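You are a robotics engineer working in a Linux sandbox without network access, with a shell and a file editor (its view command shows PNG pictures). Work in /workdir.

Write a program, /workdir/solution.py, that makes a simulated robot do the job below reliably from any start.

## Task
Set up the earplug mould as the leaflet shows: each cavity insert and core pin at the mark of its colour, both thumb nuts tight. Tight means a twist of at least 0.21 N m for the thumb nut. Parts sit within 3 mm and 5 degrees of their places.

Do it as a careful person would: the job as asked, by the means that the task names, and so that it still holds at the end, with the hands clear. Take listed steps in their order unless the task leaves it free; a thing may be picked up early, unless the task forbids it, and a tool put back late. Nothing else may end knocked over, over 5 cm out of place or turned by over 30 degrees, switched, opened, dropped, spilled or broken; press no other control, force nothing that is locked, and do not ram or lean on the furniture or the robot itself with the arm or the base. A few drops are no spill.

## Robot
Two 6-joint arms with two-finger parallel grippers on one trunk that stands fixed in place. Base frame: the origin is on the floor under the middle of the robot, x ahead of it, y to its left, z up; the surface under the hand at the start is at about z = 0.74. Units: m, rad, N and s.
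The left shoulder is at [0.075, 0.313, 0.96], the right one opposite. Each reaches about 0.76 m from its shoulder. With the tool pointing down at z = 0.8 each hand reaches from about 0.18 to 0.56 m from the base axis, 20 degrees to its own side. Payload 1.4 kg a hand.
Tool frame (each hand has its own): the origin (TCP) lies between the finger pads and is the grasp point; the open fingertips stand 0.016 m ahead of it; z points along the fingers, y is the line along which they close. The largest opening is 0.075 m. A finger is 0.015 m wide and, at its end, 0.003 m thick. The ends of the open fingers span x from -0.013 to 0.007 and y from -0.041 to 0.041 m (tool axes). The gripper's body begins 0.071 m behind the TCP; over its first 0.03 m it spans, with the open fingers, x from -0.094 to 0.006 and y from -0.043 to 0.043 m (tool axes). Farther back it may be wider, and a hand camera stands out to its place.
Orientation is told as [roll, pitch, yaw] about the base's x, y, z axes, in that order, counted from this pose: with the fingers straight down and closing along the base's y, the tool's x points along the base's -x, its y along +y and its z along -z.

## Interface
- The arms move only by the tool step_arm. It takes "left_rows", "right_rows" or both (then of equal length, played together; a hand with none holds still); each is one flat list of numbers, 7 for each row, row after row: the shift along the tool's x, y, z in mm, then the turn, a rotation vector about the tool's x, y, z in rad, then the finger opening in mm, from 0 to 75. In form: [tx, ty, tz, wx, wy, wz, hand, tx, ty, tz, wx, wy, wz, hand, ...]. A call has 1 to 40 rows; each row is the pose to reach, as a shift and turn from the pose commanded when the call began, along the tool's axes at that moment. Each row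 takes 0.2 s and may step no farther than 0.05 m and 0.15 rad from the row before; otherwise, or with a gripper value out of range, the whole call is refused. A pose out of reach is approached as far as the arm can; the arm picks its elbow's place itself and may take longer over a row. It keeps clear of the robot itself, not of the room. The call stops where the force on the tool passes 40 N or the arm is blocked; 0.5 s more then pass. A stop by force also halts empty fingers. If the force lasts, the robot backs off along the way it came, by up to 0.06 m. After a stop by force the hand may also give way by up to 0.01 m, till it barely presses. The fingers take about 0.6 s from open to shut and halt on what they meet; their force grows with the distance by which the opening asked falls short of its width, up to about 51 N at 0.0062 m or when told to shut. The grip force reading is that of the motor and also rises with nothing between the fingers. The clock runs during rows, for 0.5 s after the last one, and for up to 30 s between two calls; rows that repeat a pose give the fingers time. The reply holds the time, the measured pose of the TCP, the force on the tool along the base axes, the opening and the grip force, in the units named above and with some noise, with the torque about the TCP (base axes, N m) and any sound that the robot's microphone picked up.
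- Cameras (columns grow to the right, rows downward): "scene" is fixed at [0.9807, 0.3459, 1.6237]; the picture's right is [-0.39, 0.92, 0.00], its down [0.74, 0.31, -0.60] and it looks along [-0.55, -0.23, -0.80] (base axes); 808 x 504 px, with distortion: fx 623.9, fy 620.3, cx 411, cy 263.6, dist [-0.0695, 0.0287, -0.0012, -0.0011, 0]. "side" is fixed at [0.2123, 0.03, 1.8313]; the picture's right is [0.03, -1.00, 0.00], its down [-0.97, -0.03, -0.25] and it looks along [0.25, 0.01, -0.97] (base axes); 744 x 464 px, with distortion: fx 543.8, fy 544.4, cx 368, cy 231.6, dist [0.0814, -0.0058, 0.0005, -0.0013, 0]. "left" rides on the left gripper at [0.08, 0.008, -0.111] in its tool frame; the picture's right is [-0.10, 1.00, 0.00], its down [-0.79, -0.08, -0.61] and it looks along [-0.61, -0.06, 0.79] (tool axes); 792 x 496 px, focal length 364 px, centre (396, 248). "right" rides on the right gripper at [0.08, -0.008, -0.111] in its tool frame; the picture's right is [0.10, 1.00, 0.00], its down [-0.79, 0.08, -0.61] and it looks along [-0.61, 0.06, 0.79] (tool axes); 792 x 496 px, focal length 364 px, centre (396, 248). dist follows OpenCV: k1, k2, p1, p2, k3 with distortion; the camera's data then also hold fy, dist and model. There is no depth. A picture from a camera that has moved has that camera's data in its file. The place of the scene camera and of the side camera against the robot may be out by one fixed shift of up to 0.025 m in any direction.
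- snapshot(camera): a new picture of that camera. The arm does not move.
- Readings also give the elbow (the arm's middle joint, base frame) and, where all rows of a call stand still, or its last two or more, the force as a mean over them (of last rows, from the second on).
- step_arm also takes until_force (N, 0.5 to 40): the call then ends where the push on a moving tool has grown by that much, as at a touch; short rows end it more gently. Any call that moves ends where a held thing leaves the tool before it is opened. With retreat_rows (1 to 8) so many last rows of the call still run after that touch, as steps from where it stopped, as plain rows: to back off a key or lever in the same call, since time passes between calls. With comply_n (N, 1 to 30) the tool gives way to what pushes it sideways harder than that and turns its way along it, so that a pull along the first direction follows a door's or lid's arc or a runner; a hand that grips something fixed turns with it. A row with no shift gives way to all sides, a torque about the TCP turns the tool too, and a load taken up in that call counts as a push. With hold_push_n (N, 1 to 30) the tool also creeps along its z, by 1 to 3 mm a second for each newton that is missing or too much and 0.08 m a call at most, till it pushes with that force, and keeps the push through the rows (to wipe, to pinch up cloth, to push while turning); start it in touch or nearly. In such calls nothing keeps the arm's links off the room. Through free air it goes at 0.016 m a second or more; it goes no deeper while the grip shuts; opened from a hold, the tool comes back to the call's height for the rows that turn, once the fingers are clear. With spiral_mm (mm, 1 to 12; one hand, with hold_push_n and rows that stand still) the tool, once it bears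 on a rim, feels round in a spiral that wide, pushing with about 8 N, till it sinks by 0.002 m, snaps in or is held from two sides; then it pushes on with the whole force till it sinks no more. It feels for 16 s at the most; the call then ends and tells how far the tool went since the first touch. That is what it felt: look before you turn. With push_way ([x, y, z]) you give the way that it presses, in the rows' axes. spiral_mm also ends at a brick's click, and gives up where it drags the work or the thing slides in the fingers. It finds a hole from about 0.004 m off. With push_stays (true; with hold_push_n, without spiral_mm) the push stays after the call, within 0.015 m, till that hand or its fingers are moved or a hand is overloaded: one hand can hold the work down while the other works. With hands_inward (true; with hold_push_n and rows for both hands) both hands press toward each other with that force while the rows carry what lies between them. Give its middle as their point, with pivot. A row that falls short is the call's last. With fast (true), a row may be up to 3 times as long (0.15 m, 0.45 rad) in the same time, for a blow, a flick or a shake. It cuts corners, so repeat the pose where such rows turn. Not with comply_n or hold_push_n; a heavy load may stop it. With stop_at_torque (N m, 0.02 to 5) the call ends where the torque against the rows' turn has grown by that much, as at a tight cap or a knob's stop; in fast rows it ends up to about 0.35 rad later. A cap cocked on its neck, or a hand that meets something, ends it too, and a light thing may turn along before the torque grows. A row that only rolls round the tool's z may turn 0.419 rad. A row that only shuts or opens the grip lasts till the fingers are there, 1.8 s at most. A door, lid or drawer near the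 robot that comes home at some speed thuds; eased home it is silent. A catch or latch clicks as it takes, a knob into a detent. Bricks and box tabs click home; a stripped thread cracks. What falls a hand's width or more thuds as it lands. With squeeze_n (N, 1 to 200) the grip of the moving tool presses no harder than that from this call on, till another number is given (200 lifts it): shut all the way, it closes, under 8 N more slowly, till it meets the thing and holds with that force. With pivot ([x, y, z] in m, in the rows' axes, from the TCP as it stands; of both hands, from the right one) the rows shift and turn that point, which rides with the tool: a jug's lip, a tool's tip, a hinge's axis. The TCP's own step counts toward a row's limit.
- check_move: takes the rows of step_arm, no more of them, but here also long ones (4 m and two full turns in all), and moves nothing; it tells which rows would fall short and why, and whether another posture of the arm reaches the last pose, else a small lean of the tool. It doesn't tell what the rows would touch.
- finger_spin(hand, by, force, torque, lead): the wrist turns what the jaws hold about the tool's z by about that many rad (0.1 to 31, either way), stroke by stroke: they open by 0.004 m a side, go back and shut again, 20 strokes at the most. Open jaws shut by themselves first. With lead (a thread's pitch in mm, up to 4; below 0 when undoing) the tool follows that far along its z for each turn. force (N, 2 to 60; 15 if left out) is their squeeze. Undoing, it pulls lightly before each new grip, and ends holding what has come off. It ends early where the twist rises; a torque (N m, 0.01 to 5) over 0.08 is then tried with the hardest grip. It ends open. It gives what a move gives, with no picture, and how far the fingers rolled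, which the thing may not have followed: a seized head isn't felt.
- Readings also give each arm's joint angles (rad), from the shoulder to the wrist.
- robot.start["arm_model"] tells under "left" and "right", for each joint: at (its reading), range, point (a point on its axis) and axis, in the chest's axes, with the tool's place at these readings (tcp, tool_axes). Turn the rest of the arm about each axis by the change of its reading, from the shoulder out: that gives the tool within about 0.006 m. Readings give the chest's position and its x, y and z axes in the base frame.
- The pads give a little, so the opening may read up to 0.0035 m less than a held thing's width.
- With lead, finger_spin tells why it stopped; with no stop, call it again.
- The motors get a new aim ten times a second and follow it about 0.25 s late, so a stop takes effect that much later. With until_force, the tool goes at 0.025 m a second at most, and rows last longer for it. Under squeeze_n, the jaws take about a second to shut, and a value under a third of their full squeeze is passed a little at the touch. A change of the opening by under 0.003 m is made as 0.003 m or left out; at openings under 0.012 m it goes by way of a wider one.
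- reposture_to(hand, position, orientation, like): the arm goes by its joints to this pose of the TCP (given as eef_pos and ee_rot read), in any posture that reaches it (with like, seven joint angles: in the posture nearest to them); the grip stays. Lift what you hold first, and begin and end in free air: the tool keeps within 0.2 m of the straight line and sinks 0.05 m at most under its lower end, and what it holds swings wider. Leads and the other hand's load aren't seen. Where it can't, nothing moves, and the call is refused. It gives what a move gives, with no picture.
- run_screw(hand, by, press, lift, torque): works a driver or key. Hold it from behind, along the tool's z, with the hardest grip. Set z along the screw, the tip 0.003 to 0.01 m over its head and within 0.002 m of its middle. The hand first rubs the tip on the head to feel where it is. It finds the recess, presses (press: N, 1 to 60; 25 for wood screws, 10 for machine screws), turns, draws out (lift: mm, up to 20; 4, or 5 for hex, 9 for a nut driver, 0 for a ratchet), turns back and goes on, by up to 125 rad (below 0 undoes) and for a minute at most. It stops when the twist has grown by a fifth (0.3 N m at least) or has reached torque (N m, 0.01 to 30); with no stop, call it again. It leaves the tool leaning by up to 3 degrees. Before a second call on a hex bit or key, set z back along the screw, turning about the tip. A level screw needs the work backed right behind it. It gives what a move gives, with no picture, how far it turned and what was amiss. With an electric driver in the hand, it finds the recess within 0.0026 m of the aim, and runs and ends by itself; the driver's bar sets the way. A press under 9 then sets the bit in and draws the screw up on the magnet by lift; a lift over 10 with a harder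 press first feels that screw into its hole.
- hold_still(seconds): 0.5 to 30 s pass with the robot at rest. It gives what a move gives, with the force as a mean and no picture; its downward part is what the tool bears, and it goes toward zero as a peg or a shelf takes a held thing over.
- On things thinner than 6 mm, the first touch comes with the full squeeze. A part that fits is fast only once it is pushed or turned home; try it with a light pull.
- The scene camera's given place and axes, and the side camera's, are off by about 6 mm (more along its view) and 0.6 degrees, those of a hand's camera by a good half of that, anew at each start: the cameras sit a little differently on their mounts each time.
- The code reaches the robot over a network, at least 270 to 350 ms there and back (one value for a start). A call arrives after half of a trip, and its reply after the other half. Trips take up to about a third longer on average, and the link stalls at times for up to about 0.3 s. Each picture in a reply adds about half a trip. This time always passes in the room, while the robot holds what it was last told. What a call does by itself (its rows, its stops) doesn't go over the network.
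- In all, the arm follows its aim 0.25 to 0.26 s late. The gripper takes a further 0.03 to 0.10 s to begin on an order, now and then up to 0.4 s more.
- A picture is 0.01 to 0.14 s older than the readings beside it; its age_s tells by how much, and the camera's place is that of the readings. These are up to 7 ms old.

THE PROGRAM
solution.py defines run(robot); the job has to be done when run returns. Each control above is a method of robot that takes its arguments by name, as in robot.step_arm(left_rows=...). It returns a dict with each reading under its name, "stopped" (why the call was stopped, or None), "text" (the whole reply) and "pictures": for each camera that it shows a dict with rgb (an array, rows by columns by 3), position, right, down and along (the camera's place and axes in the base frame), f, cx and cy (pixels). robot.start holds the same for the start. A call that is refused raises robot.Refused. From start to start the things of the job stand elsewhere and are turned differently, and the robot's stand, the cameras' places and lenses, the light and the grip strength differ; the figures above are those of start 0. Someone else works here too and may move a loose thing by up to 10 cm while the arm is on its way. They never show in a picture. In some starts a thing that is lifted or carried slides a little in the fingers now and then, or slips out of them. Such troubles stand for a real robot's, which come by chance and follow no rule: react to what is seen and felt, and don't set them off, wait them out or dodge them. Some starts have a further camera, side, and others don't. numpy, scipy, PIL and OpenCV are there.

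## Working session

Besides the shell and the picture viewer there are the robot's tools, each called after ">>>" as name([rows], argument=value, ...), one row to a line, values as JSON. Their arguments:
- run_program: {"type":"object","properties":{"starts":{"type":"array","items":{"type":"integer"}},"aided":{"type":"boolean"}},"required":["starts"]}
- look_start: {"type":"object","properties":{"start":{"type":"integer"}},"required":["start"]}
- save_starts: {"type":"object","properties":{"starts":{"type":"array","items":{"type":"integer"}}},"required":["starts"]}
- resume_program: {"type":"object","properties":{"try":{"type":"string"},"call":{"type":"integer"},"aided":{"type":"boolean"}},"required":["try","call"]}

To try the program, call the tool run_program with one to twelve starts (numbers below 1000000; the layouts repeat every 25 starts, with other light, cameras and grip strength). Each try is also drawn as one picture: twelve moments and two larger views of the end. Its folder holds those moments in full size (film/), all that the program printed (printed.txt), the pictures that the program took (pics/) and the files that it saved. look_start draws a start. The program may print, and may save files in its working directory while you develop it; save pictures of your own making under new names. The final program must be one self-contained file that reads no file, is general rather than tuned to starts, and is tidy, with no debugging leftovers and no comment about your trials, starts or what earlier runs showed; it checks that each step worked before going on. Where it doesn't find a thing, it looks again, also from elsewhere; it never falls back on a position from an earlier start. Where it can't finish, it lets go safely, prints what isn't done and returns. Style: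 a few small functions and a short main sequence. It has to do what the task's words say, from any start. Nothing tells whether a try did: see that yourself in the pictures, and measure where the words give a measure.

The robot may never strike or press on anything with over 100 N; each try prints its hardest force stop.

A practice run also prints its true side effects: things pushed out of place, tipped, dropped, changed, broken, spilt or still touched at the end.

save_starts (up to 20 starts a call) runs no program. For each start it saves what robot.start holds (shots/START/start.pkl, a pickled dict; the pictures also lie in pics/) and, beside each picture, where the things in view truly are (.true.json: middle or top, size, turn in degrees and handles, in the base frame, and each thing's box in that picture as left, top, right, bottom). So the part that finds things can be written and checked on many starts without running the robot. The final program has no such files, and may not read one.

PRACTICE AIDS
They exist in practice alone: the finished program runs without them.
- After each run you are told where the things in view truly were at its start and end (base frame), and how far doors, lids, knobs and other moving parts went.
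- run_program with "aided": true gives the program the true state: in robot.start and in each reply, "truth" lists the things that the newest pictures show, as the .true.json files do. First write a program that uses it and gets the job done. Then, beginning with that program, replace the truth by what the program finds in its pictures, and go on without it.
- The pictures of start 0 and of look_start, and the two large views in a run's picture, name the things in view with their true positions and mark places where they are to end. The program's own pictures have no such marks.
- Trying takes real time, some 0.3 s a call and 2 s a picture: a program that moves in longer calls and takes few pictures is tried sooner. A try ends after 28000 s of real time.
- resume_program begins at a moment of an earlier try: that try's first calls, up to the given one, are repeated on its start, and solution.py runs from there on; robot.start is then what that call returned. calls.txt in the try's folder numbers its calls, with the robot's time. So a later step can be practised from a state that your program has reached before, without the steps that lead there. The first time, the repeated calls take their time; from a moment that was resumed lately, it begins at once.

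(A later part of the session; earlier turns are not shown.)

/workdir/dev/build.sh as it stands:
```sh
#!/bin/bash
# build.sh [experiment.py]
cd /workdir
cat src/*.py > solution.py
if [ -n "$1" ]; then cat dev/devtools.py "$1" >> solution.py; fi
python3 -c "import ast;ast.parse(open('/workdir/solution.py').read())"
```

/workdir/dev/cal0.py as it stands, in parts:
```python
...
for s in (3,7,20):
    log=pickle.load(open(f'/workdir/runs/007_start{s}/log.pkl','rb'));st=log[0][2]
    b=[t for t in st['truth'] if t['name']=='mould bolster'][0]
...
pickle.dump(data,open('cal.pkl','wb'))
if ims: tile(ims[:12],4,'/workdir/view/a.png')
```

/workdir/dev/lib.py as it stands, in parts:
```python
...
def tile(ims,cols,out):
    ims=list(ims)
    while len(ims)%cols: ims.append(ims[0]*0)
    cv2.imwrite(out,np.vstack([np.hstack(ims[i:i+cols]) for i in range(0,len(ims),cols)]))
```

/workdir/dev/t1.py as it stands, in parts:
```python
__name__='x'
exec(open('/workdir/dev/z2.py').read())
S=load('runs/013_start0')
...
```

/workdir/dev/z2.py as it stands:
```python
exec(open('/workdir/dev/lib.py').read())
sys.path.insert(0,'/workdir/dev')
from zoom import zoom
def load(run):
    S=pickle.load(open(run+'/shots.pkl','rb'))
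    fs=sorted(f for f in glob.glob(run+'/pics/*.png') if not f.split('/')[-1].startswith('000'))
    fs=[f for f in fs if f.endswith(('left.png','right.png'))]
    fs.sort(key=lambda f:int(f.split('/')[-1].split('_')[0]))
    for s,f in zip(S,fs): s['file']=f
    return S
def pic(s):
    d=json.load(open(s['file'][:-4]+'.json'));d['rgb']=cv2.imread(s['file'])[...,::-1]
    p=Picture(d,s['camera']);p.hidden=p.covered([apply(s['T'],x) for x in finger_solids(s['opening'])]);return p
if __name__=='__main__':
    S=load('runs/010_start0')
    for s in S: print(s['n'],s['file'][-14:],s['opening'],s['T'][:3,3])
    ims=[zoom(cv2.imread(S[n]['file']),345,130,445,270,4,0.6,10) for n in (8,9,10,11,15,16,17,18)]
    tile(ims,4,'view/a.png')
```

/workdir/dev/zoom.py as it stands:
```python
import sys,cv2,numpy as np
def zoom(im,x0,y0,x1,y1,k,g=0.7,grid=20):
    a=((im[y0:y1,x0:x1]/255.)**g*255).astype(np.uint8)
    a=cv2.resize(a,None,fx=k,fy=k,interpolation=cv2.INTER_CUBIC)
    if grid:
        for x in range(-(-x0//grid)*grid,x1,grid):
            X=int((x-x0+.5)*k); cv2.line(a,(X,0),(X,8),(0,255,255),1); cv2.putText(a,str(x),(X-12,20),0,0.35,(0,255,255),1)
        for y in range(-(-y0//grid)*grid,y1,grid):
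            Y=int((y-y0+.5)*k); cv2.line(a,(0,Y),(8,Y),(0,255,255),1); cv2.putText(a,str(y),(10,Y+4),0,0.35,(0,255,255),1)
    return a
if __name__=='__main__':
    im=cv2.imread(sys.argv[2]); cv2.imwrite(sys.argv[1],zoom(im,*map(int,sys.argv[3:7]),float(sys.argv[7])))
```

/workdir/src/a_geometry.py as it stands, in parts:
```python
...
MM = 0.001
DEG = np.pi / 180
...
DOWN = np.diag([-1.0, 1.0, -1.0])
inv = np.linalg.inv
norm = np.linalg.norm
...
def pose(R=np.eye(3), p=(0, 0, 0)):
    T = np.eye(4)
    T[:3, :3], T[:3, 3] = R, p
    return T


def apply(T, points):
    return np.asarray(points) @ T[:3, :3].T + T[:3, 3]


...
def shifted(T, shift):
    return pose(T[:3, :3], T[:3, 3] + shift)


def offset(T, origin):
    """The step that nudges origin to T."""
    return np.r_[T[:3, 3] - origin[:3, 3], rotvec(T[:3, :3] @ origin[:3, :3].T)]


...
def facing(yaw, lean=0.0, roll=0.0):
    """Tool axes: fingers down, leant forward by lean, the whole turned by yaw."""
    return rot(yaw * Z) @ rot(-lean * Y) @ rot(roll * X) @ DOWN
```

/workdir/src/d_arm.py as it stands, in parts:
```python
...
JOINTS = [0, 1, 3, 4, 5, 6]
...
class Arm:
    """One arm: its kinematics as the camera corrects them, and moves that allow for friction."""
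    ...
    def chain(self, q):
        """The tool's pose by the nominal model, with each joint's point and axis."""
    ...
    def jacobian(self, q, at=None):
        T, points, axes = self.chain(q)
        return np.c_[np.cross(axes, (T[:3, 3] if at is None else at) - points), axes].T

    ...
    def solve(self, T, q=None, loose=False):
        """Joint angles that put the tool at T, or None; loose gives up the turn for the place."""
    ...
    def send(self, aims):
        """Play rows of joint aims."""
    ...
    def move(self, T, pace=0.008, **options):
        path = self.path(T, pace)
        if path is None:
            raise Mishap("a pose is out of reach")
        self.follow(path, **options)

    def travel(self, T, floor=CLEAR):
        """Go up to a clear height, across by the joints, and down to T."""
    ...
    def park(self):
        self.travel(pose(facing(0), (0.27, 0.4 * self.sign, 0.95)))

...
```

```bash
cd /workdir && grep -v track runs/014_start0/log.txt | grep -v held | cut -c1-150 | sed -n '1,140p'
```

```text
[5] right [512.1   81.69 765.48] -144.5628263686823 [ -0.09  -1.58 -25.2  -49.63  10.81 -18.64   0.    37.85 -32.91  94.71 119.05   0.     0.55   1.16
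[11] left [490.22  76.04 766.11] -145.6236740827064 [  3.59 -16.03  -0.21  -3.15 -12.85 -51.2    0.    32.71  -2.53  85.24  93.61   0.     0.68  -0.75
[13] collar 0.0205
[13]   tow [-9.29  3.36  0.  ] [-20.85   7.51   0.  ]
[13]   tow [-10.59   2.72   0.  ] [-10.    -4.96   0.  ]
[13]   tow [-11.47   2.21   0.  ] [-6.75 -3.9   0.  ]
[13]   tow [-12.56   2.15   0.  ] [-8.42 -0.51  0.  ]
[13]   tow [-12.49   1.92   0.  ] [ 0.57 -1.74  0.  ]
[16] collar 0.0204
[16]   tow [-0.77 -6.27  0.  ] [-4.41  5.57  0.  ]
[16]   tow [-2.41 -5.97  0.  ] [-12.63   2.35   0.  ]
[16]   tow [-4.66 -6.49  0.  ] [-17.31  -3.99  -0.  ]
[16]   tow [-6.07 -7.65  0.  ] [-10.81  -8.94  -0.  ]
[16]   tow [-6.8  -9.19  0.  ] [ -5.63 -11.83  -0.  ]
[16]   tow [ -6.6  -10.05   0.  ] [ 1.52 -6.66 -0.  ]
[16]   tow [ -6.28 -12.26   0.  ] [  2.52 -17.01  -0.  ]
[16]   tow [ -5.87 -13.94   0.  ] [  3.14 -12.9   -0.  ]
[16]   tow [ -5.45 -14.41   0.  ] [ 3.19 -3.65 -0.  ]
[20]   near green insert [460.19 291.22 742.69] [-0.01 -0.    1.  ] 0.76
[21]   near green insert [460.87 290.96 742.12] [-0.01 -0.    1.  ] 0.87
[21]   gripped 0.0227
[23]   at [-2.24  1.5  31.17]
[24]   at [-2.83  0.81 17.73]
[25]   at [-3.72 -0.65 11.75]
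[26]   at [-4.61  0.54 12.7 ]
[27]   at [-4.32 -1.03 14.62]
[28]   at [ 0.13  1.07 14.51]
[29]   at [-1.3   0.93 11.39]
[30]   at [-1.85 -1.07 15.52]
[31]   at [ 1.74  2.48 16.38]
[32]   at [-0.91  0.32 10.57]
[33]   at [-0.83 -1.67 12.78]
[34]   at [-1.08 -2.27 13.3 ]
[35]   at [-0.51 -1.78 11.07]
[36]   at [-0.69 -2.2  16.09]
[37]   at [ 1.18  2.5  16.06]
[38]   at [-1.17  0.53 11.06]
[39]   at [-1.81 -1.72 14.92]
[40]   at [ 0.65  1.03 15.67]
[41]   at [-0.94  0.49 10.81]
[42]   at [-1.5  -0.38 14.46]
[43]   at [ 2.1   0.59 13.8 ]
[44]   at [-0.41  1.24 11.55]
[45]   at [-0.14 -0.87 14.63]
[46]   at [ 0.57 -0.01 14.59]
[47]   at [-1.18  0.51 11.  ]
[48]   at [ 0.11  0.62 17.25]
[49]   at [-0.05 -0.    1.87]
[50]   at [-0.3  -0.25  0.15]
[51]  seated [ 0.01  0.07  0.08 -0.46  0.05  0.  ] 0.85
[54]   near blue insert [472.47 389.56 741.73] [-0.01 -0.01  1.  ] 0.86
[55]   near blue insert [472.91 389.38 741.68] [-0.02 -0.01  1.  ] 0.89
[55]   gripped 0.0224
[57]   at [ 0.66  1.29 32.04]
[58]   at [ 0.05  0.62 18.61]
[59]   at [-0.48  0.04 15.11]
[60]   at [-0.43  0.47  8.88]
[61]   at [0.2  0.36 0.5 ]
[62]   at [-0.    0.42  0.5 ]
[63]  seated [ 0.09  0.01  0.94 -0.08  0.8  -0.01] 0.81
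[66]   near red insert [459.17 243.53 741.11] [-0.01  0.    1.  ] 0.84
[67]   near red insert [458.93 243.59 741.19] [-0.02 -0.    1.  ] 0.86
[67]   gripped 0.0228
[69]   at [ 1.34  1.22 31.51]
[70]   at [ 1.07  0.52 19.27]
[71]   at [ 0.71  0.48 14.83]
[72]   at [-0.26  0.29  9.86]
[73]   at [ 0.51  0.37 13.55]
[74]   at [-1.51  1.51 13.74]
[75]   at [-2.42  0.85 10.85]
[76]   at [-3.89 -1.08 11.94]
[77]   at [ 0.27 -1.95 11.47]
[78]   at [0.3  0.01 9.04]
[79]   at [1.1  0.17 1.14]
[80]   at [ 0.51 -0.57 -0.75]
[81]  seated [-0.03  0.04 -0.23 -0.4  -0.13 -0.  ] 0.77
[84]   near purple insert [469.32 340.49 740.93] [-0.01 -0.01  1.  ] 0.92
[85]   near purple insert [469.45 340.43 740.66] [-0.02 -0.01  1.  ] 0.91
[85]   gripped 0.0224
[87]   at [-3.72  0.75 32.6 ]
[88]   at [-1.92  2.68 20.46]
[89]   at [-1.84  2.24 14.98]
[90]   at [-3.46  1.69 11.71]
[91]   at [-3.9   0.59 15.13]
[92]   at [-2.68  0.19 11.34]
[93]   at [-0.98  4.32 11.72]
[94]   at [-0.94  2.83 14.4 ]
[95]   at [-3.41 -0.1  13.14]
[96]   at [-2.9   1.2  11.82]
[97]   at [-1.25  1.68 16.67]
[98]   at [-2.5   0.57 14.27]
[99]   at [-0.21  0.52  8.7 ]
[100]   at [-0.36  0.53  6.94]
[101]   at [-0.28  0.5   6.75]
[102]   at [0.12 0.42 6.3 ]
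[103]  seated [ 0.05  0.07  0.26 -0.63  0.44 -0.  ] 0.81
```

```bash
cd /workdir && sed -n '/^\[22\]/,/^\[29\]/p' runs/014_start0/log.txt | cut -c1-120; cat > dev/mv.py <<'E'
import pickle,sys,numpy as np
np.set_printoptions(precision=1,suppress=True,linewidth=200)
M=pickle.load(open(sys.argv[1]+'/moves.pkl','rb'))
a,b=int(sys.argv[2]),int(sys.argv[3])
for i,m in enumerate(M):
    if a<=i<b:
        f=lambda v:' '.join('%6.1f'%(x*1000) for x in v)
        print('%3d'%i,m['side'][0],'F' if m['free'] else 'c','%2d'%len(m['path']),'want',f(m['path'][-1]-m['before']),'| err',f(m['q']-m['path'][-1]),'| aim-m',f(m['aim']-m['motor']))
E
python3 dev/mv.py runs/014_start0 30 62
```

```text
[22]    held [-0.61 -0.01  0.88 -0.09 -0.06  0.01] 0.92
[23]    held [-0.04 -0.03 -0.05  0.04 -0.16 -0.01] 0.94
[23]    track [-1.61  0.03 -0.66 -0.02 -0.04 -0.22] 0.9 179
[23]   at [-2.24  1.5  31.17]
[24]    held [ 0.08  0.01  0.02 -0.07  0.21  0.01] 0.96
[24]    track [ 0.14 -0.49  0.29 -0.08 -0.04 -0.02] 0.81 156
[24]   at [-2.83  0.81 17.73]
[25]    held [ 0.08  0.17 -0.52 -0.09 -0.54  0.01] 0.86
[25]    track [-0.13 -0.24  0.27 -0.11  0.01 -0.04] 0.84 153
[25]   at [-3.72 -0.65 11.75]
[26]    held [ 1.34  0.01 -1.1   0.07  1.2  -0.01] 0.94
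[26]    track [-0.18  0.19 -0.62  0.04  0.05  0.08] 0.85 159
[26]   at [-4.61  0.54 12.7 ]
[27]    held [-0.88 -0.06  0.92 -0.13 -0.47  0.02] 0.88
[27]    track [ 0.09 -0.17  0.6  -0.04  0.    0.01] 0.78 147
[27]   at [-4.32 -1.03 14.62]
[28]    held [-0.42 -0.08  0.52  0.06 -0.24 -0.01] 0.94
[28]    track [ 0.14  0.11  0.09 -0.02 -0.19 -0.01] 0.81 158
[28]   at [ 0.13  1.07 14.51]
[29]    held [ 1.2   0.12 -1.15 -0.02  0.91  0.  ] 0.94
 30 l c  1 want    7.4   16.7  -23.3  -45.9  -14.9   19.4 | err   -2.5  -10.8   10.5   45.9   13.6   -8.2 | aim-m   75.5   12.0  -53.6 -244.3 -220.8   56.9
 31 l c  1 want    2.5   10.9  -10.6  -45.8  -13.6    8.2 | err    4.8   -7.3   -0.3   24.2    7.9   -1.0 | aim-m   68.8    4.5  -50.0 -263.7 -222.7   57.4
 32 l F  7 want    0.0  -45.1 -115.0  160.2    0.0    0.0 | err   -1.4    6.2    3.5    1.2   -0.0   -2.6 | aim-m    1.3  -34.9  -17.7   11.2   -0.2    2.9
 33 l F 15 want  -94.0 -261.9  267.4 -110.7  -97.2 -1393.7 | err   -2.3    2.8    3.3   -4.5   -2.3    0.8 | aim-m   -5.3  -33.5   12.9  -10.6   -9.7  -13.8
 34 l F 15 want -817.9 -536.4  477.7   62.8   12.5  152.8 | err   -0.9  -10.3   -1.1    6.5    5.4   -3.3 | aim-m   -6.8  -21.9   17.0    5.7    6.1   14.4
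 35 l F 10 want -125.9  419.7  -18.1 -489.4  -19.2 -147.4 | err    0.6   -4.5    2.1    2.3   -1.4   -0.8 | aim-m   -7.3   21.2   15.1  -14.8   -9.6  -12.2
 36 l F  7 want   -3.7   53.8   60.6 -114.6    0.8   -2.2 | err    2.0   -5.7    2.6    2.3   -0.8   -2.5 | aim-m   -8.5   25.0   13.8  -15.8    0.2  -10.0
 37 l F  4 want   -1.0   40.9   17.2  -57.6    1.0    3.5 | err    1.0    2.7   -5.4    8.9   -1.0    0.5 | aim-m   -0.7   17.9   20.8  -22.9   -0.6   11.6
 38 l F 11 want    0.0  -77.5  -48.1  126.1    0.0    0.0 | err   -0.0   -3.0    8.5   -4.0   -0.0   -0.0 | aim-m    0.2  -25.5  -24.3   14.0   -0.6   -0.7
 39 l F 21 want  993.5   98.2 -410.3  389.6 -138.0 -987.2 | err    5.2   -1.7   -5.9    6.2   -0.4    0.9 | aim-m   -1.5   20.6  -13.6    3.8  -10.5  -13.7
 40 l F  8 want -148.5  -67.8  331.4 -240.7  -14.1 -141.8 | err   -3.1    2.3    3.0   -3.4    1.0   -4.1 | aim-m   -4.4   19.6   13.3  -13.6  -11.0   -7.9
 41 l F  5 want    7.4   17.0   24.1  -44.0    2.4    8.2 | err   -6.1    1.2    2.4   -4.9    0.7    1.5 | aim-m    8.9   19.9   13.6  -10.9    9.1   10.1
 42 l F  2 want    4.8    5.9    3.8  -10.4   -5.0   -2.5 | err   -4.5    3.6    7.6   -5.8    3.8   -3.0 | aim-m    7.6   15.7    7.1   -8.7  -14.1   -8.5
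 43 l c  5 want    8.9   14.6   -4.4  -12.3    3.1    7.0 | err   -6.7  -11.5    1.5    9.2    1.8    3.2 | aim-m   10.0   29.8  -17.8  -21.1    8.8    7.6
 44 l F  3 want    0.0  -10.7   -8.1   18.9    0.0    0.0 | err   -0.0    4.8    4.0   -3.5   -0.0   -0.0 | aim-m   -1.2  -32.4  -21.3   11.7   -0.4    0.2
 45 l F  2 want    1.7    0.8   -1.8   -6.5  -14.7   -7.5 | err   -1.7   -0.8   -1.2   -1.3    1.8    1.5 | aim-m    5.0   -4.6  -15.1  -10.1  -13.1  -11.9
 46 l c  6 want    3.4   11.7   13.5  -23.7    5.0   -0.2 | err   -2.3   -9.9    3.7   -1.4   -2.2    0.2 | aim-m    4.7   29.0    9.0  -10.7   12.6   -0.2
 47 l F  3 want    0.0  -10.8   -8.0   18.9    0.0    0.0 | err   -0.0    0.4    6.4   -1.2   -0.0   -0.0 | aim-m   -1.2  -29.1  -23.2   11.2    0.2    0.0
 48 l F  1 want    1.4    6.5   -7.0   -0.5   -3.6   -0.8 | err   -1.4   -3.7   -4.8    0.7    0.6    0.8 | aim-m    0.2   22.2  -11.8   -2.1  -10.7   -0.7
 49 l c  7 want    2.6   18.1   10.6  -17.2    7.7   -0.1 | err   -0.6   -7.4    1.1    0.6   -4.0    0.1 | aim-m    2.9   25.6   10.8  -13.5   13.2   -0.1
 50 l F  3 want    0.0  -10.9   -7.9   18.9    0.0    0.0 | err   -0.0    3.7    7.8   -5.0   -0.0   -0.0 | aim-m    0.8  -33.2  -23.3   15.8    0.9    0.0
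 51 l F  1 want    3.5    3.5  -13.6   10.1    6.8    2.6 | err   -3.5   -2.8   10.1   -3.2   -5.0   -1.4 | aim-m    5.8   21.5  -25.1   15.4   16.0   12.5
 52 l c  5 want    3.6   18.0   -3.0  -17.5    7.1    1.3 | err   -3.6  -11.3   -0.2   16.3   -6.8   -1.3 | aim-m    6.0   29.7  -14.9  -28.6   17.1    2.6
 53 l F  3 want    0.0  -10.7   -8.1   18.9    0.0    0.0 | err   -0.0    2.0   -1.1    1.6   -0.0   -0.7 | aim-m    0.8  -31.9  -14.2   11.9   -1.0    1.3
 54 l F  1 want    1.4    3.6    0.7  -11.7    4.0    0.0 | err   -1.4   -3.5   -0.7   -6.6   -2.4   -0.0 | aim-m    0.2   22.4    0.2   -5.5   12.3    0.6
 55 l c  7 want    1.2   14.2   15.9  -22.7    2.4   -0.2 | err   -1.2   -7.9    3.2   -2.0   -1.6    0.4 | aim-m   -2.0   26.0    8.9   -7.8   12.3   -1.6
 56 l F  3 want    0.0  -10.9   -7.9   18.9    0.0    0.0 | err   -0.0    0.6    4.7    2.2   -0.0   -0.0 | aim-m   -1.2  -32.0  -19.9    9.9    0.4    0.8
 57 l F  1 want    1.7    5.9   -8.4   -0.2   -1.3    0.3 | err   -1.7   -4.5    0.3    0.2    1.3   -0.3 | aim-m    4.0   22.7  -14.6    1.6   -1.0    1.1
 58 l c  6 want    2.0   18.0    7.6  -19.1    4.6    0.2 | err   -1.1   -8.8    3.1   -2.0   -3.3   -0.2 | aim-m    3.3   27.2   10.3   -7.8   13.2   -1.0
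 59 l F  3 want    0.0  -10.9   -8.0   18.9    0.0    0.0 | err   -0.0    6.5   -3.0    4.4   -0.0   -0.0 | aim-m   -2.3  -36.9  -11.7    7.2    1.6    0.8
 60 l F  1 want   -1.8   -6.2   10.2  -13.5   -9.8   -1.7 | err    1.8    3.8   -7.9    4.7    0.8   -1.2 | aim-m   -7.6  -34.5   20.5  -14.1  -12.5   -9.8
 61 l c  5 want    1.5   12.9    8.5  -16.8   11.3    3.7 | err   -1.5   -3.6   -7.1    7.2   -5.7    0.1 | aim-m    1.2   22.6   20.1  -18.6   16.2   11.3
```

```bash
cd /workdir && cat > exp/e5.py <<'E'
def motor(arm):
    reply=arm.reply
    q = np.array(reply[arm.side + "_joint angles"])[JOINTS]
    read = pose(Rotation.from_euler("xyz", reply[arm.side + "_ee_rot"]).as_matrix() @ DOWN, reply[arm.side + "_eef_pos"])
    weight = np.array([4, 4, 4, 1, 1, 1]) / 4e-4
    J = arm.jacobian(q) * weight[:, None]
    return q + np.linalg.solve(J.T @ J + np.eye(6) / 5e-4 ** 2, J.T @ (offset(read, arm.chain(q)[0]) * weight))
def run(robot):
    arm=Arm(robot,'left'); rng=np.random.default_rng(0)
    right=Arm(robot,'right'); right.park()
    T=pose(facing(-1.9,10*DEG),(0.31,-0.03,0.85)); arm.travel(T)
    q0=arm.solve(T,arm.q); mid=np.array([0,-5,-3,0,0,0])*1e-3; band=np.array([9,27,17,13,13,13])*1e-3
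    R={}
    f=lambda v:' '.join('%6.1f'%(x*1000) for x in v)
    # steps from rest, one joint at a time
    for j in range(5):
        out=[]
        for a in (0.9,1.1,1.3,1.5,1.7,2,2.5,3):
            for s in (1,-1):
                m=motor(arm); aim=m+mid; arm.send([aim]*2); m=motor(arm)
                aim=m+mid; aim[j]+=s*a*band[j]; arm.send([aim]*4); n=motor(arm)
                out.append((s*a*band[j],n[j]-m[j]))
        out=np.array(out); print('j',j,'step',f(out[::2,0]),'|',f(out[1::2,0])); print('     move',f(out[::2,1]),'|',f(out[1::2,1]))
    way=np.array([1,1,1,-1,1,1.])
    for name,back,n in (('b15n1',15,1),('b15n3',15,3),('b30n2',30,2),('b30n4',30,4),('b30n8',30,8)):
        out=[]
        for k in range(8):
            q=q0+rng.uniform(-6,6,6)*1e-3
            start=q+mid-way*(band+back*1e-3); edge=q+mid+way*(band-back*1e-3); end=q+mid+way*band
            arm.send([start]*4+[edge]+list(np.linspace(edge,end,n+1)[1:])+[end]*3)
            out.append(motor(arm)-q)
        print(name,'mean',f(np.mean(out,0)),'sd',f(np.std(out,0)))
    for name,hold,amps in (('d1',1,np.linspace(3,0.6,16)),('d2',2,np.linspace(2,0.7,12)),('d1b',1,np.linspace(2.4,1.0,10))):
        out=[]
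        for k in range(8):
            q=q0+rng.uniform(-6,6,6)*1e-3
            arm.send([q+mid+way*band*a*(-1)**i for i,a in enumerate(amps) for _ in range(hold)]+[q+mid]*3)
            out.append(motor(arm)-q)
        print(name,'mean',f(np.mean(out,0)),'sd',f(np.std(out,0)))
    print(arm.jacobian(q0,apply(T,Z*.03))[:3])
E
dev/build.sh exp/e5.py
```

```text
(no output)
```

>>> run_program(starts=[0])

```text
start 0: the program ran to its end; ended at 522 s after 226 calls; force stops 0; side effects: none; picture: runs/015_start0/film.png
truly, at the start (base frame, m): mould bolster middle [0.492, 0.081, 0.773], turned -145.0 degrees; cavity insert middle [0.457, 0.294, 0.758], turned -96.0 degrees; core pin middle [0.575, 0.267, 0.764], turned -96.0 degrees; cavity insert middle [0.466, 0.39, 0.758], turned -96.0 degrees; core pin middle [0.53, 0.271, 0.764], turned -96.0 degrees; cavity insert middle [0.452, 0.246, 0.758], turned -96.0 degrees; core pin middle [0.583, 0.346, 0.764], turned -96.0 degrees; cavity insert middle [0.462, 0.342, 0.758], turned -96.0 degrees; core pin middle [0.538, 0.351, 0.764], turned -96.0 degrees; mould lid plate middle [0.566, -0.146, 0.761], turned -92.0 degrees; filling nozzle middle [0.466, -0.143, 0.76], turned -92.0 degrees; thumb nut middle [0.468, -0.083, 0.752], turned -92.0 degrees; thumb nut middle [0.463, -0.23, 0.752], turned -58.0 degrees; insert tray middle [0.514, 0.313, 0.754], turned -96.0 degrees; plate tray middle [0.516, -0.144, 0.748], turned -92.0 degrees
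truly, at the end (base frame, m): mould bolster middle [0.492, 0.081, 0.773], turned -145.0 degrees; cavity insert middle [0.457, 0.294, 0.758], turned -96.0 degrees; core pin middle [0.575, 0.267, 0.764], turned -96.0 degrees; cavity insert middle [0.466, 0.39, 0.758], turned -96.0 degrees; core pin middle [0.53, 0.271, 0.764], turned -96.0 degrees; cavity insert middle [0.452, 0.246, 0.758], turned -96.0 degrees; core pin middle [0.583, 0.346, 0.764], turned -96.0 degrees; cavity insert middle [0.462, 0.342, 0.758], turned -96.0 degrees; core pin middle [0.538, 0.351, 0.764], turned -96.0 degrees; mould lid plate middle [0.566, -0.146, 0.761], turned -92.0 degrees; filling nozzle middle [0.466, -0.143, 0.76], turned -92.0 degrees; thumb nut middle [0.468, -0.083, 0.752], turned -92.0 degrees; thumb nut middle [0.463, -0.23, 0.752], turned -58.0 degrees; plate tray middle [0.516, -0.144, 0.748], turned -92.0 degrees; insert tray middle [0.514, 0.313, 0.754], turned -96.0 degrees
j 0 step    8.1    9.9   11.7   13.5   15.3   18.0   22.5   27.0 |   -8.1   -9.9  -11.7  -13.5  -15.3  -18.0  -22.5  -27.0
     move    3.7    4.9    5.1    5.3    5.1    6.6   13.8   18.1 |   -4.7   -4.7   -3.7   -5.1   -6.7   -9.5  -19.4  -20.6
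j 1 step   24.3   29.7   35.1   40.5   45.9   54.0   67.5   81.0 |  -24.3  -29.7  -35.1  -40.5  -45.9  -54.0  -67.5  -81.0
     move    1.5    3.7    8.8    7.8   14.9   30.1   40.4   55.4 |   -1.9   -1.9  -13.0  -14.1  -18.5  -33.5  -49.6  -68.3
j 2 step   15.3   18.7   22.1   25.5   28.9   34.0   42.5   51.0 |  -15.3  -18.7  -22.1  -25.5  -28.9  -34.0  -42.5  -51.0
     move    0.3    6.9   16.8   11.5   20.6   16.6   29.7   32.6 |   -4.3   -1.8   -6.2   -1.5  -10.0  -12.4  -18.2  -45.9
j 3 step   11.7   14.3   16.9   19.5   22.1   26.0   32.5   39.0 |  -11.7  -14.3  -16.9  -19.5  -22.1  -26.0  -32.5  -39.0
     move    0.1   -0.2    3.8    2.7    1.7   13.9   21.3   22.0 |    0.6    0.4   -8.9  -11.0  -11.2  -20.4  -24.6  -22.2
j 4 step   11.7   14.3   16.9   19.5   22.1   26.0   32.5   39.0 |  -11.7  -14.3  -16.9  -19.5  -22.1  -26.0  -32.5  -39.0
     move    2.5    4.1    4.0    3.9    8.0   13.7   23.2   22.3 |   -0.4   -2.8   -1.9   -5.8   -8.0  -10.1  -17.8  -26.4
b15n1 mean    0.5    3.6    2.5   -3.3    0.5    1.2 sd    1.0    2.0    3.5    1.9    1.5    1.4
b15n3 mean    0.4   -0.7    5.0   -7.3    0.5    1.4 sd    0.8    3.1    4.1    3.8    1.2    2.0
b30n2 mean    1.5    2.4    3.9   -5.9    1.8   -0.3 sd    1.3    2.6    2.7    4.0    1.8    1.4
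b30n4 mean    1.9   -1.3    5.2   -7.0    2.6    2.5 sd    1.4    2.1    3.4    4.0    1.6    1.0
b30n8 mean   -0.6    1.4    1.1   -4.3   -0.5    1.2 sd    1.5    3.4    1.4    2.0    1.4    2.1
d1 mean   -1.5   -2.1    4.0   -3.8    0.5   -1.1 sd    1.3    3.6    3.4    1.6    0.7    1.5
d2 mean   -0.9    0.4    0.6   -2.1   -0.5    0.2 sd    1.1    3.6    7.2    4.7    0.8    1.1
d1b mean   -0.9   -2.3    2.7   -2.0    0.5   -1.0 sd    1.0    3.1    5.5    3.9    0.8    1.6
[[-0.34 -0.08 -0.21 -0.16  0.17 -0.04]
 [-0.25  0.11  0.29  0.23  0.12  0.01]
 [-0.   -0.4  -0.24 -0.    0.01 -0.  ]]
```

```bash
cd /workdir && sed -n '/^\[97\]/,/^\[104\]/p' runs/014_start0/log.txt | cut -c1-120; cat > dev/v.py <<'E'
# v.py run n1 n2 ... : crops round the fingers
__name__='x'
exec(open('/workdir/dev/z2.py').read())
import glob
run=glob.glob('/workdir/runs/'+sys.argv[1]+'*')[0]
S=load(run)
box=[int(v) for v in sys.argv[2].split(',')]
x0,y0,x1,y1,k,cols=box[0],box[1],box[2],box[3],box[4]/10,box[5]
ims=[]
for n in sys.argv[3:]:
    im=zoom(cv2.imread(S[int(n)]['file']),x0,y0,x1,y1,k,0.7,0); cv2.putText(im,n,(4,16),0,0.6,(0,255,255),1); ims.append(im)
tile(ims,min(cols,len(ims)),'/workdir/view/a.png')
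E
python3 dev/v.py 014 310,110,480,300,18,5 98 99 100 102 103
```

```text
[97]    held [-1.21 -0.15  1.37  0.1  -0.65 -0.02] 0.94
[97]    track [-0.06 -0.26  0.11 -0.22  0.1   0.04] 0.72 148
[97]   at [-1.25  1.68 16.67]
[98]    held [ 0.87  0.03 -0.91  0.09  0.6  -0.02] 0.88
[98]    track [ 0.2   0.33  0.05  0.05 -0.    0.02] 0.7 140
[98]   at [-2.5   0.57 14.27]
[99]    held [ 0.22  0.1  -0.25 -0.15  0.1   0.03] 0.96
[99]    track [ 0.39  0.06  0.05  0.17 -0.07 -0.02] 0.67 125
[99]   at [-0.21  0.52  8.7 ]
[100]    held [ 0.24  0.02 -0.29 -0.02  0.1   0.  ] 0.98
[100]    track [ 0.02  0.16 -0.3   0.13 -0.05  0.01] 0.69 125
[100]   at [-0.36  0.53  6.94]
[101]    held [ 0.09 -0.   -0.02  0.01  0.17 -0.  ] 0.98
[101]    track [-0.11  0.5  -0.59  0.17 -0.15 -0.03] 0.72 130
[101]   at [-0.28  0.5   6.75]
[102]    held [-0.07 -0.01  0.11  0.02  0.12 -0.  ] 0.96
[102]    track [-0.66  0.   -0.33  0.27  0.07 -0.07] 0.73 125
[102]   at [0.12 0.42 6.3 ]
[103]    track [-0.11 -0.83  0.33 -1.14  0.28  0.26] 0.76 174
[103]  seated [ 0.05  0.07  0.26 -0.63  0.44 -0.  ] 0.81
```

View /workdir/view/a.png

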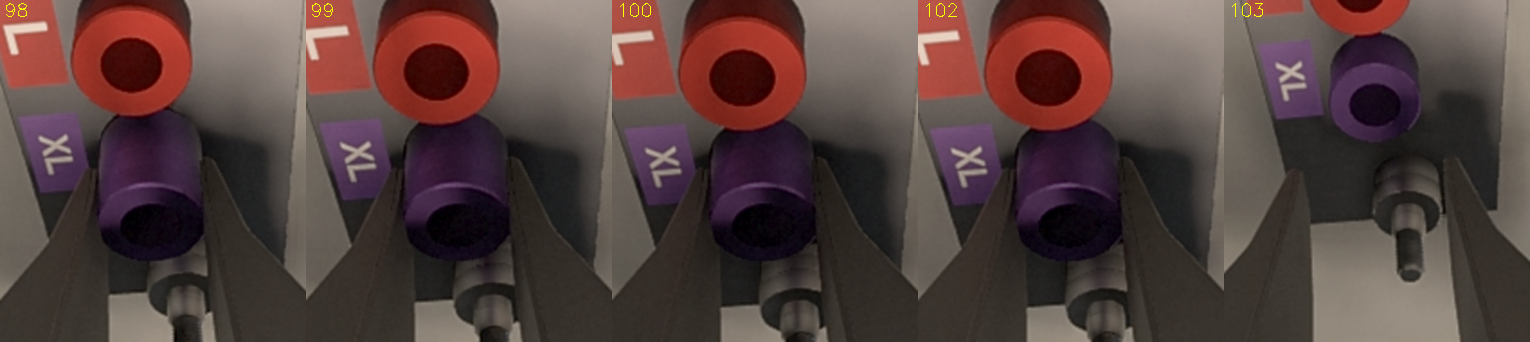

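```bash
cd /workdir && cat > dev/t1.py <<'E'
__name__='x'
exec(open('/workdir/dev/z2.py').read())
S=load('runs/014_start0')
for n in (50,62,80,99,100,102):
    s=S[n];M=S[n+1]['mould'][0] if n!=102 else s['mould'][0]
    D=inv(M)@s['T']
    print(n,'tool in mould',D[:3,3]*1000,'z',D[:3,2],'y',D[:3,1],'axis',(D@s['grasp'])[:3,2])
    for sx in (-88,88):
        print('   stud top in tool',apply(inv(D),np.array([sx,4,40])*MM)*1000,'shank top',apply(inv(D),np.array([sx,4,26])*MM)*1000,'collar',apply(inv(D),np.array([sx,4,16])*MM)*1000)
E
python3 dev/t1.py
```

```text
50 tool in mould [-51.773  -2.258  21.48 ] z [ 0.154  0.003 -0.988] y [-0.006  1.     0.002] axis [0.002 0.001 1.   ]
   stud top in tool [ 32.914   6.514 -23.848] shank top [ 35.066   6.487 -10.015] collar [36.602  6.467 -0.133]
   stud top in tool [-140.992    5.446    3.194] shank top [-138.841    5.419   17.028] collar [-137.305    5.4     26.909]
62 tool in mould [-17.79   -1.656  21.128] z [ 0.172 -0.006 -0.985] y [-0.002  1.    -0.006] axis [ 0.002 -0.001  1.   ]
   stud top in tool [ 65.896   5.653 -30.713] shank top [ 68.307   5.737 -16.923] collar [70.029  5.797 -7.072]
   stud top in tool [-107.474    5.376   -0.402] shank top [-105.063    5.461   13.389] collar [-103.341    5.521   23.239]
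80 tool in mould [14.002 -2.315 19.085] z [ 0.165 -0.012 -0.986] y [ 0.002  1.    -0.012] axis [0.001 0.006 1.   ]
   stud top in tool [ 97.153   5.884 -37.53 ] shank top [ 99.462   6.052 -23.722] collar [101.112   6.172 -13.86 ]
   stud top in tool [-76.436   6.194  -8.498] shank top [-74.127   6.362   5.31 ] collar [-72.477   6.482  15.172]
99 tool in mould [44.619 -1.537 28.095] z [ 0.177 -0.001 -0.984] y [-0.004  1.    -0.002] axis [-0.003 -0.     1.   ]
   stud top in tool [128.39    6.033 -35.212] shank top [130.869   6.06  -21.433] collar [132.64    6.079 -11.591]
   stud top in tool [-44.826   5.345  -4.04 ] shank top [-42.347   5.372   9.738] collar [-40.576   5.391  19.58 ]
100 tool in mould [44.645 -1.608 26.07 ] z [ 0.18   0.    -0.984] y [-0.004  1.    -0.   ] axis [-0.005 -0.005  1.   ]
   stud top in tool [127.93    6.112 -37.641] shank top [130.457   6.115 -23.871] collar [132.262   6.118 -14.035]
   stud top in tool [-45.178   5.439  -5.874] shank top [-42.651   5.442   7.896] collar [-40.846   5.444  17.732]
102 tool in mould [45.311 -2.277 25.024] z [ 0.183 -0.003 -0.983] y [-0.002  1.    -0.003] axis [-0.003 -0.002  1.   ]
   stud top in tool [128.292   6.553 -39.161] shank top [130.857   6.597 -25.398] collar [132.689   6.629 -15.568]
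   stud top in tool [-44.729   6.125  -6.918] shank top [-42.164   6.17    6.845] collar [-40.332   6.202  16.676]
```

```bash
cd /workdir && cat > exp/e5.py <<'E'
def run(robot):
    arm=Arm(robot,'left'); rng=np.random.default_rng(0)
    right=Arm(robot,'right'); right.park()
    T=pose(facing(-1.9,10*DEG),(0.31,-0.03,0.85)); arm.travel(T)
    mid=np.array([0,-5,-3,0,0,0])*1e-3; band=np.array([9,27,17,13,13,13])*1e-3
    W=[3,4]
    point=Z*.03
    def miss(target):
        at=apply(arm.T,point); J=arm.jacobian(arm.q,at)[:3]
        step=np.zeros(6); step[[1,3,4]]=np.linalg.solve(J[:,[1,3,4]],target-at); step[1]=0
        return step,step*norm(J,axis=0)
    for name in ('back8','back15','pulse','creep'):
        counts=[]
        for k in range(10):
            arm.move(shifted(T,rng.uniform(-6,6,3)*MM))
            target=apply(arm.T,point)+np.r_[rng.uniform(-2,2,2),-2.5]*MM
            extra=np.zeros(6); last=np.zeros(6); hist=[]
            for it in range(10):
                step,m=miss(target); hist.append('%.1f/%.1f'%tuple(m[W]*1000))
                if norm(m)<.3*MM: break
                go=np.abs(m)>.2*MM; rest=arm.q+mid; way=np.sign(step)
                if name.startswith('back'):
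                    extra=np.where(go&(last!=0),extra+0.7*step,extra); last=np.where(go&(last==0),way,last)
                    back=float(name[4:])*1e-3
                    a=rest+go*(step-last*(band+back)); b=rest+go*(step+last*band+extra)
                    arm.send([a,a,b,b,b,rest+go*step])
                else:
                    extra=np.where(go,np.where(way==last,extra+2.5e-3,np.where(last==0,0,extra-2e-3)),extra); last=np.where(go,way,last)
                    if name=='pulse': arm.send([rest+go*(1.5*step+way*(band*1.3+extra*1.5)),rest+go*step,rest+go*step])
                    else: arm.send([rest+go*(step+way*(band*.85+extra))]*2)
            counts.append(it)
            if k<4: print('  ',' '.join(hist))
        print(name,counts)
    # shoulder alone
    for k in range(6):
        arm.move(shifted(T,rng.uniform(-6,6,3)*MM)); arm.send([arm.q+mid]*2); q=arm.q.copy()
        aims=[q+mid+np.array([0,1,0,0,0,0])*(band+d*1e-3) for d in (0,4,8,12,16,16,16)]
        arm.send(aims); print((arm.q-q)*1000)
E
dev/build.sh exp/e5.py
```

```text
(no output)
```

>>> run_program(starts=[0])

```text
start 0: the program ran to its end; ended at 539 s after 304 calls; force stops 0; side effects: none; picture: runs/016_start0/film.png
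truly, at the start (base frame, m): mould bolster middle [0.492, 0.081, 0.773], turned -145.0 degrees; cavity insert middle [0.457, 0.294, 0.758], turned -96.0 degrees; core pin middle [0.575, 0.267, 0.764], turned -96.0 degrees; cavity insert middle [0.466, 0.39, 0.758], turned -96.0 degrees; core pin middle [0.53, 0.271, 0.764], turned -96.0 degrees; cavity insert middle [0.452, 0.246, 0.758], turned -96.0 degrees; core pin middle [0.583, 0.346, 0.764], turned -96.0 degrees; cavity insert middle [0.462, 0.342, 0.758], turned -96.0 degrees; core pin middle [0.538, 0.351, 0.764], turned -96.0 degrees; mould lid plate middle [0.566, -0.146, 0.761], turned -92.0 degrees; filling nozzle middle [0.466, -0.143, 0.76], turned -92.0 degrees; thumb nut middle [0.468, -0.083, 0.752], turned -92.0 degrees; thumb nut middle [0.463, -0.23, 0.752], turned -58.0 degrees; insert tray middle [0.514, 0.313, 0.754], turned -96.0 degrees; plate tray middle [0.516, -0.144, 0.748], turned -92.0 degrees
truly, at the end (base frame, m): mould bolster middle [0.492, 0.081, 0.773], turned -145.0 degrees; cavity insert middle [0.457, 0.294, 0.758], turned -96.0 degrees; core pin middle [0.575, 0.267, 0.764], turned -96.0 degrees; cavity insert middle [0.466, 0.39, 0.758], turned -96.0 degrees; core pin middle [0.53, 0.271, 0.764], turned -96.0 degrees; cavity insert middle [0.452, 0.246, 0.758], turned -96.0 degrees; core pin middle [0.583, 0.346, 0.764], turned -96.0 degrees; cavity insert middle [0.462, 0.342, 0.758], turned -96.0 degrees; core pin middle [0.538, 0.351, 0.764], turned -96.0 degrees; mould lid plate middle [0.566, -0.146, 0.761], turned -92.0 degrees; filling nozzle middle [0.466, -0.143, 0.76], turned -92.0 degrees; thumb nut middle [0.468, -0.083, 0.752], turned -92.0 degrees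; thumb nut middle [0.463, -0.23, 0.752], turned -58.0 degrees; plate tray middle [0.516, -0.144, 0.748], turned -92.0 degrees; insert tray middle [0.514, 0.313, 0.754], turned -96.0 degrees
   1.3/-0.8 -0.9/-0.8 0.5/-0.9 0.7/0.2 -0.2/0.2 -0.2/0.2 -0.8/0.2 0.3/0.1
   0.4/1.2 1.1/0.4 -1.0/0.4 -0.5/-0.3 -0.4/-0.3 0.7/-0.3 -0.2/-0.2
   1.0/-1.0 1.0/-1.0 -0.8/-0.0 0.5/-0.0 0.6/-0.0 -0.4/-0.0 -0.0/-0.0
   -0.7/-0.8 -0.7/-0.8 -0.7/-0.4 -0.7/-0.1 1.0/-0.1 1.0/-0.1 1.3/-0.1 1.1/-0.1 0.3/-0.1
back8 [7, 6, 6, 8, 9, 8, 9, 6, 3, 8]
   -0.3/-1.8 0.7/-1.2 2.3/-0.8 -2.2/0.2 -1.8/0.2 1.5/0.2 0.1/-0.1
   -1.7/-1.9 -1.3/-1.5 2.9/-0.6 -0.2/0.4 -0.5/0.3 -0.5/0.3 -0.0/0.3 0.0/0.3 0.0/-0.3 0.0/-0.3
   -1.8/-0.2 0.4/-0.2 0.4/-0.2 0.8/-0.1 -0.3/-0.1 -0.3/-0.1 1.0/-0.1 0.1/-0.1
   -1.8/-1.4 0.2/-0.7 -1.3/-0.6 1.5/-0.5 1.6/-0.3 -0.2/-0.3 -0.9/0.4 -1.3/0.4 3.0/0.1 0.4/-0.4
back15 [6, 9, 7, 9, 9, 5, 7, 4, 6, 5]
   -2.6/0.8 0.9/0.7 1.1/0.4 0.3/-0.3 0.2/-0.3 0.1/-0.1
   1.0/-1.0 0.8/-0.9 -0.2/-0.3 -0.2/0.0
   1.1/-1.0 0.4/-0.9 -0.6/-0.3 -0.4/-0.2 0.6/0.2 0.4/0.2 -0.1/0.2
   -3.1/0.1 0.5/0.1 0.5/0.1 -0.4/0.1 -0.4/0.1 -0.3/0.1
pulse [5, 3, 6, 5, 3, 7, 9, 2, 4, 5]
   -2.0/-0.0 0.7/-0.0 0.7/-0.0 -1.4/-0.0 0.7/0.0 1.3/0.0 -0.2/0.0
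   -3.2/0.1 -1.9/0.1 0.2/0.2
   -1.1/2.2 0.0/0.6 0.0/-0.2
   -1.7/1.3 -1.4/1.1 -1.2/1.0 2.8/-0.7 0.6/-0.4 0.3/-0.3 -2.6/0.3 0.1/-0.5 0.1/-0.2
creep [6, 2, 2, 8, 3, 4, 9, 3, 7, 8]
[ 0.   11.15  0.   -0.49  0.    0.  ]
[ 0.    9.82  0.   -0.14  0.    0.  ]
[ 0.   11.03  0.12 -0.34  0.    0.  ]
[ 0.   10.13  0.    0.    0.   -0.49]
[ 0.   10.19  0.    0.    0.    0.  ]
[ 0.   14.92  0.    0.    0.    0.4 ]
```

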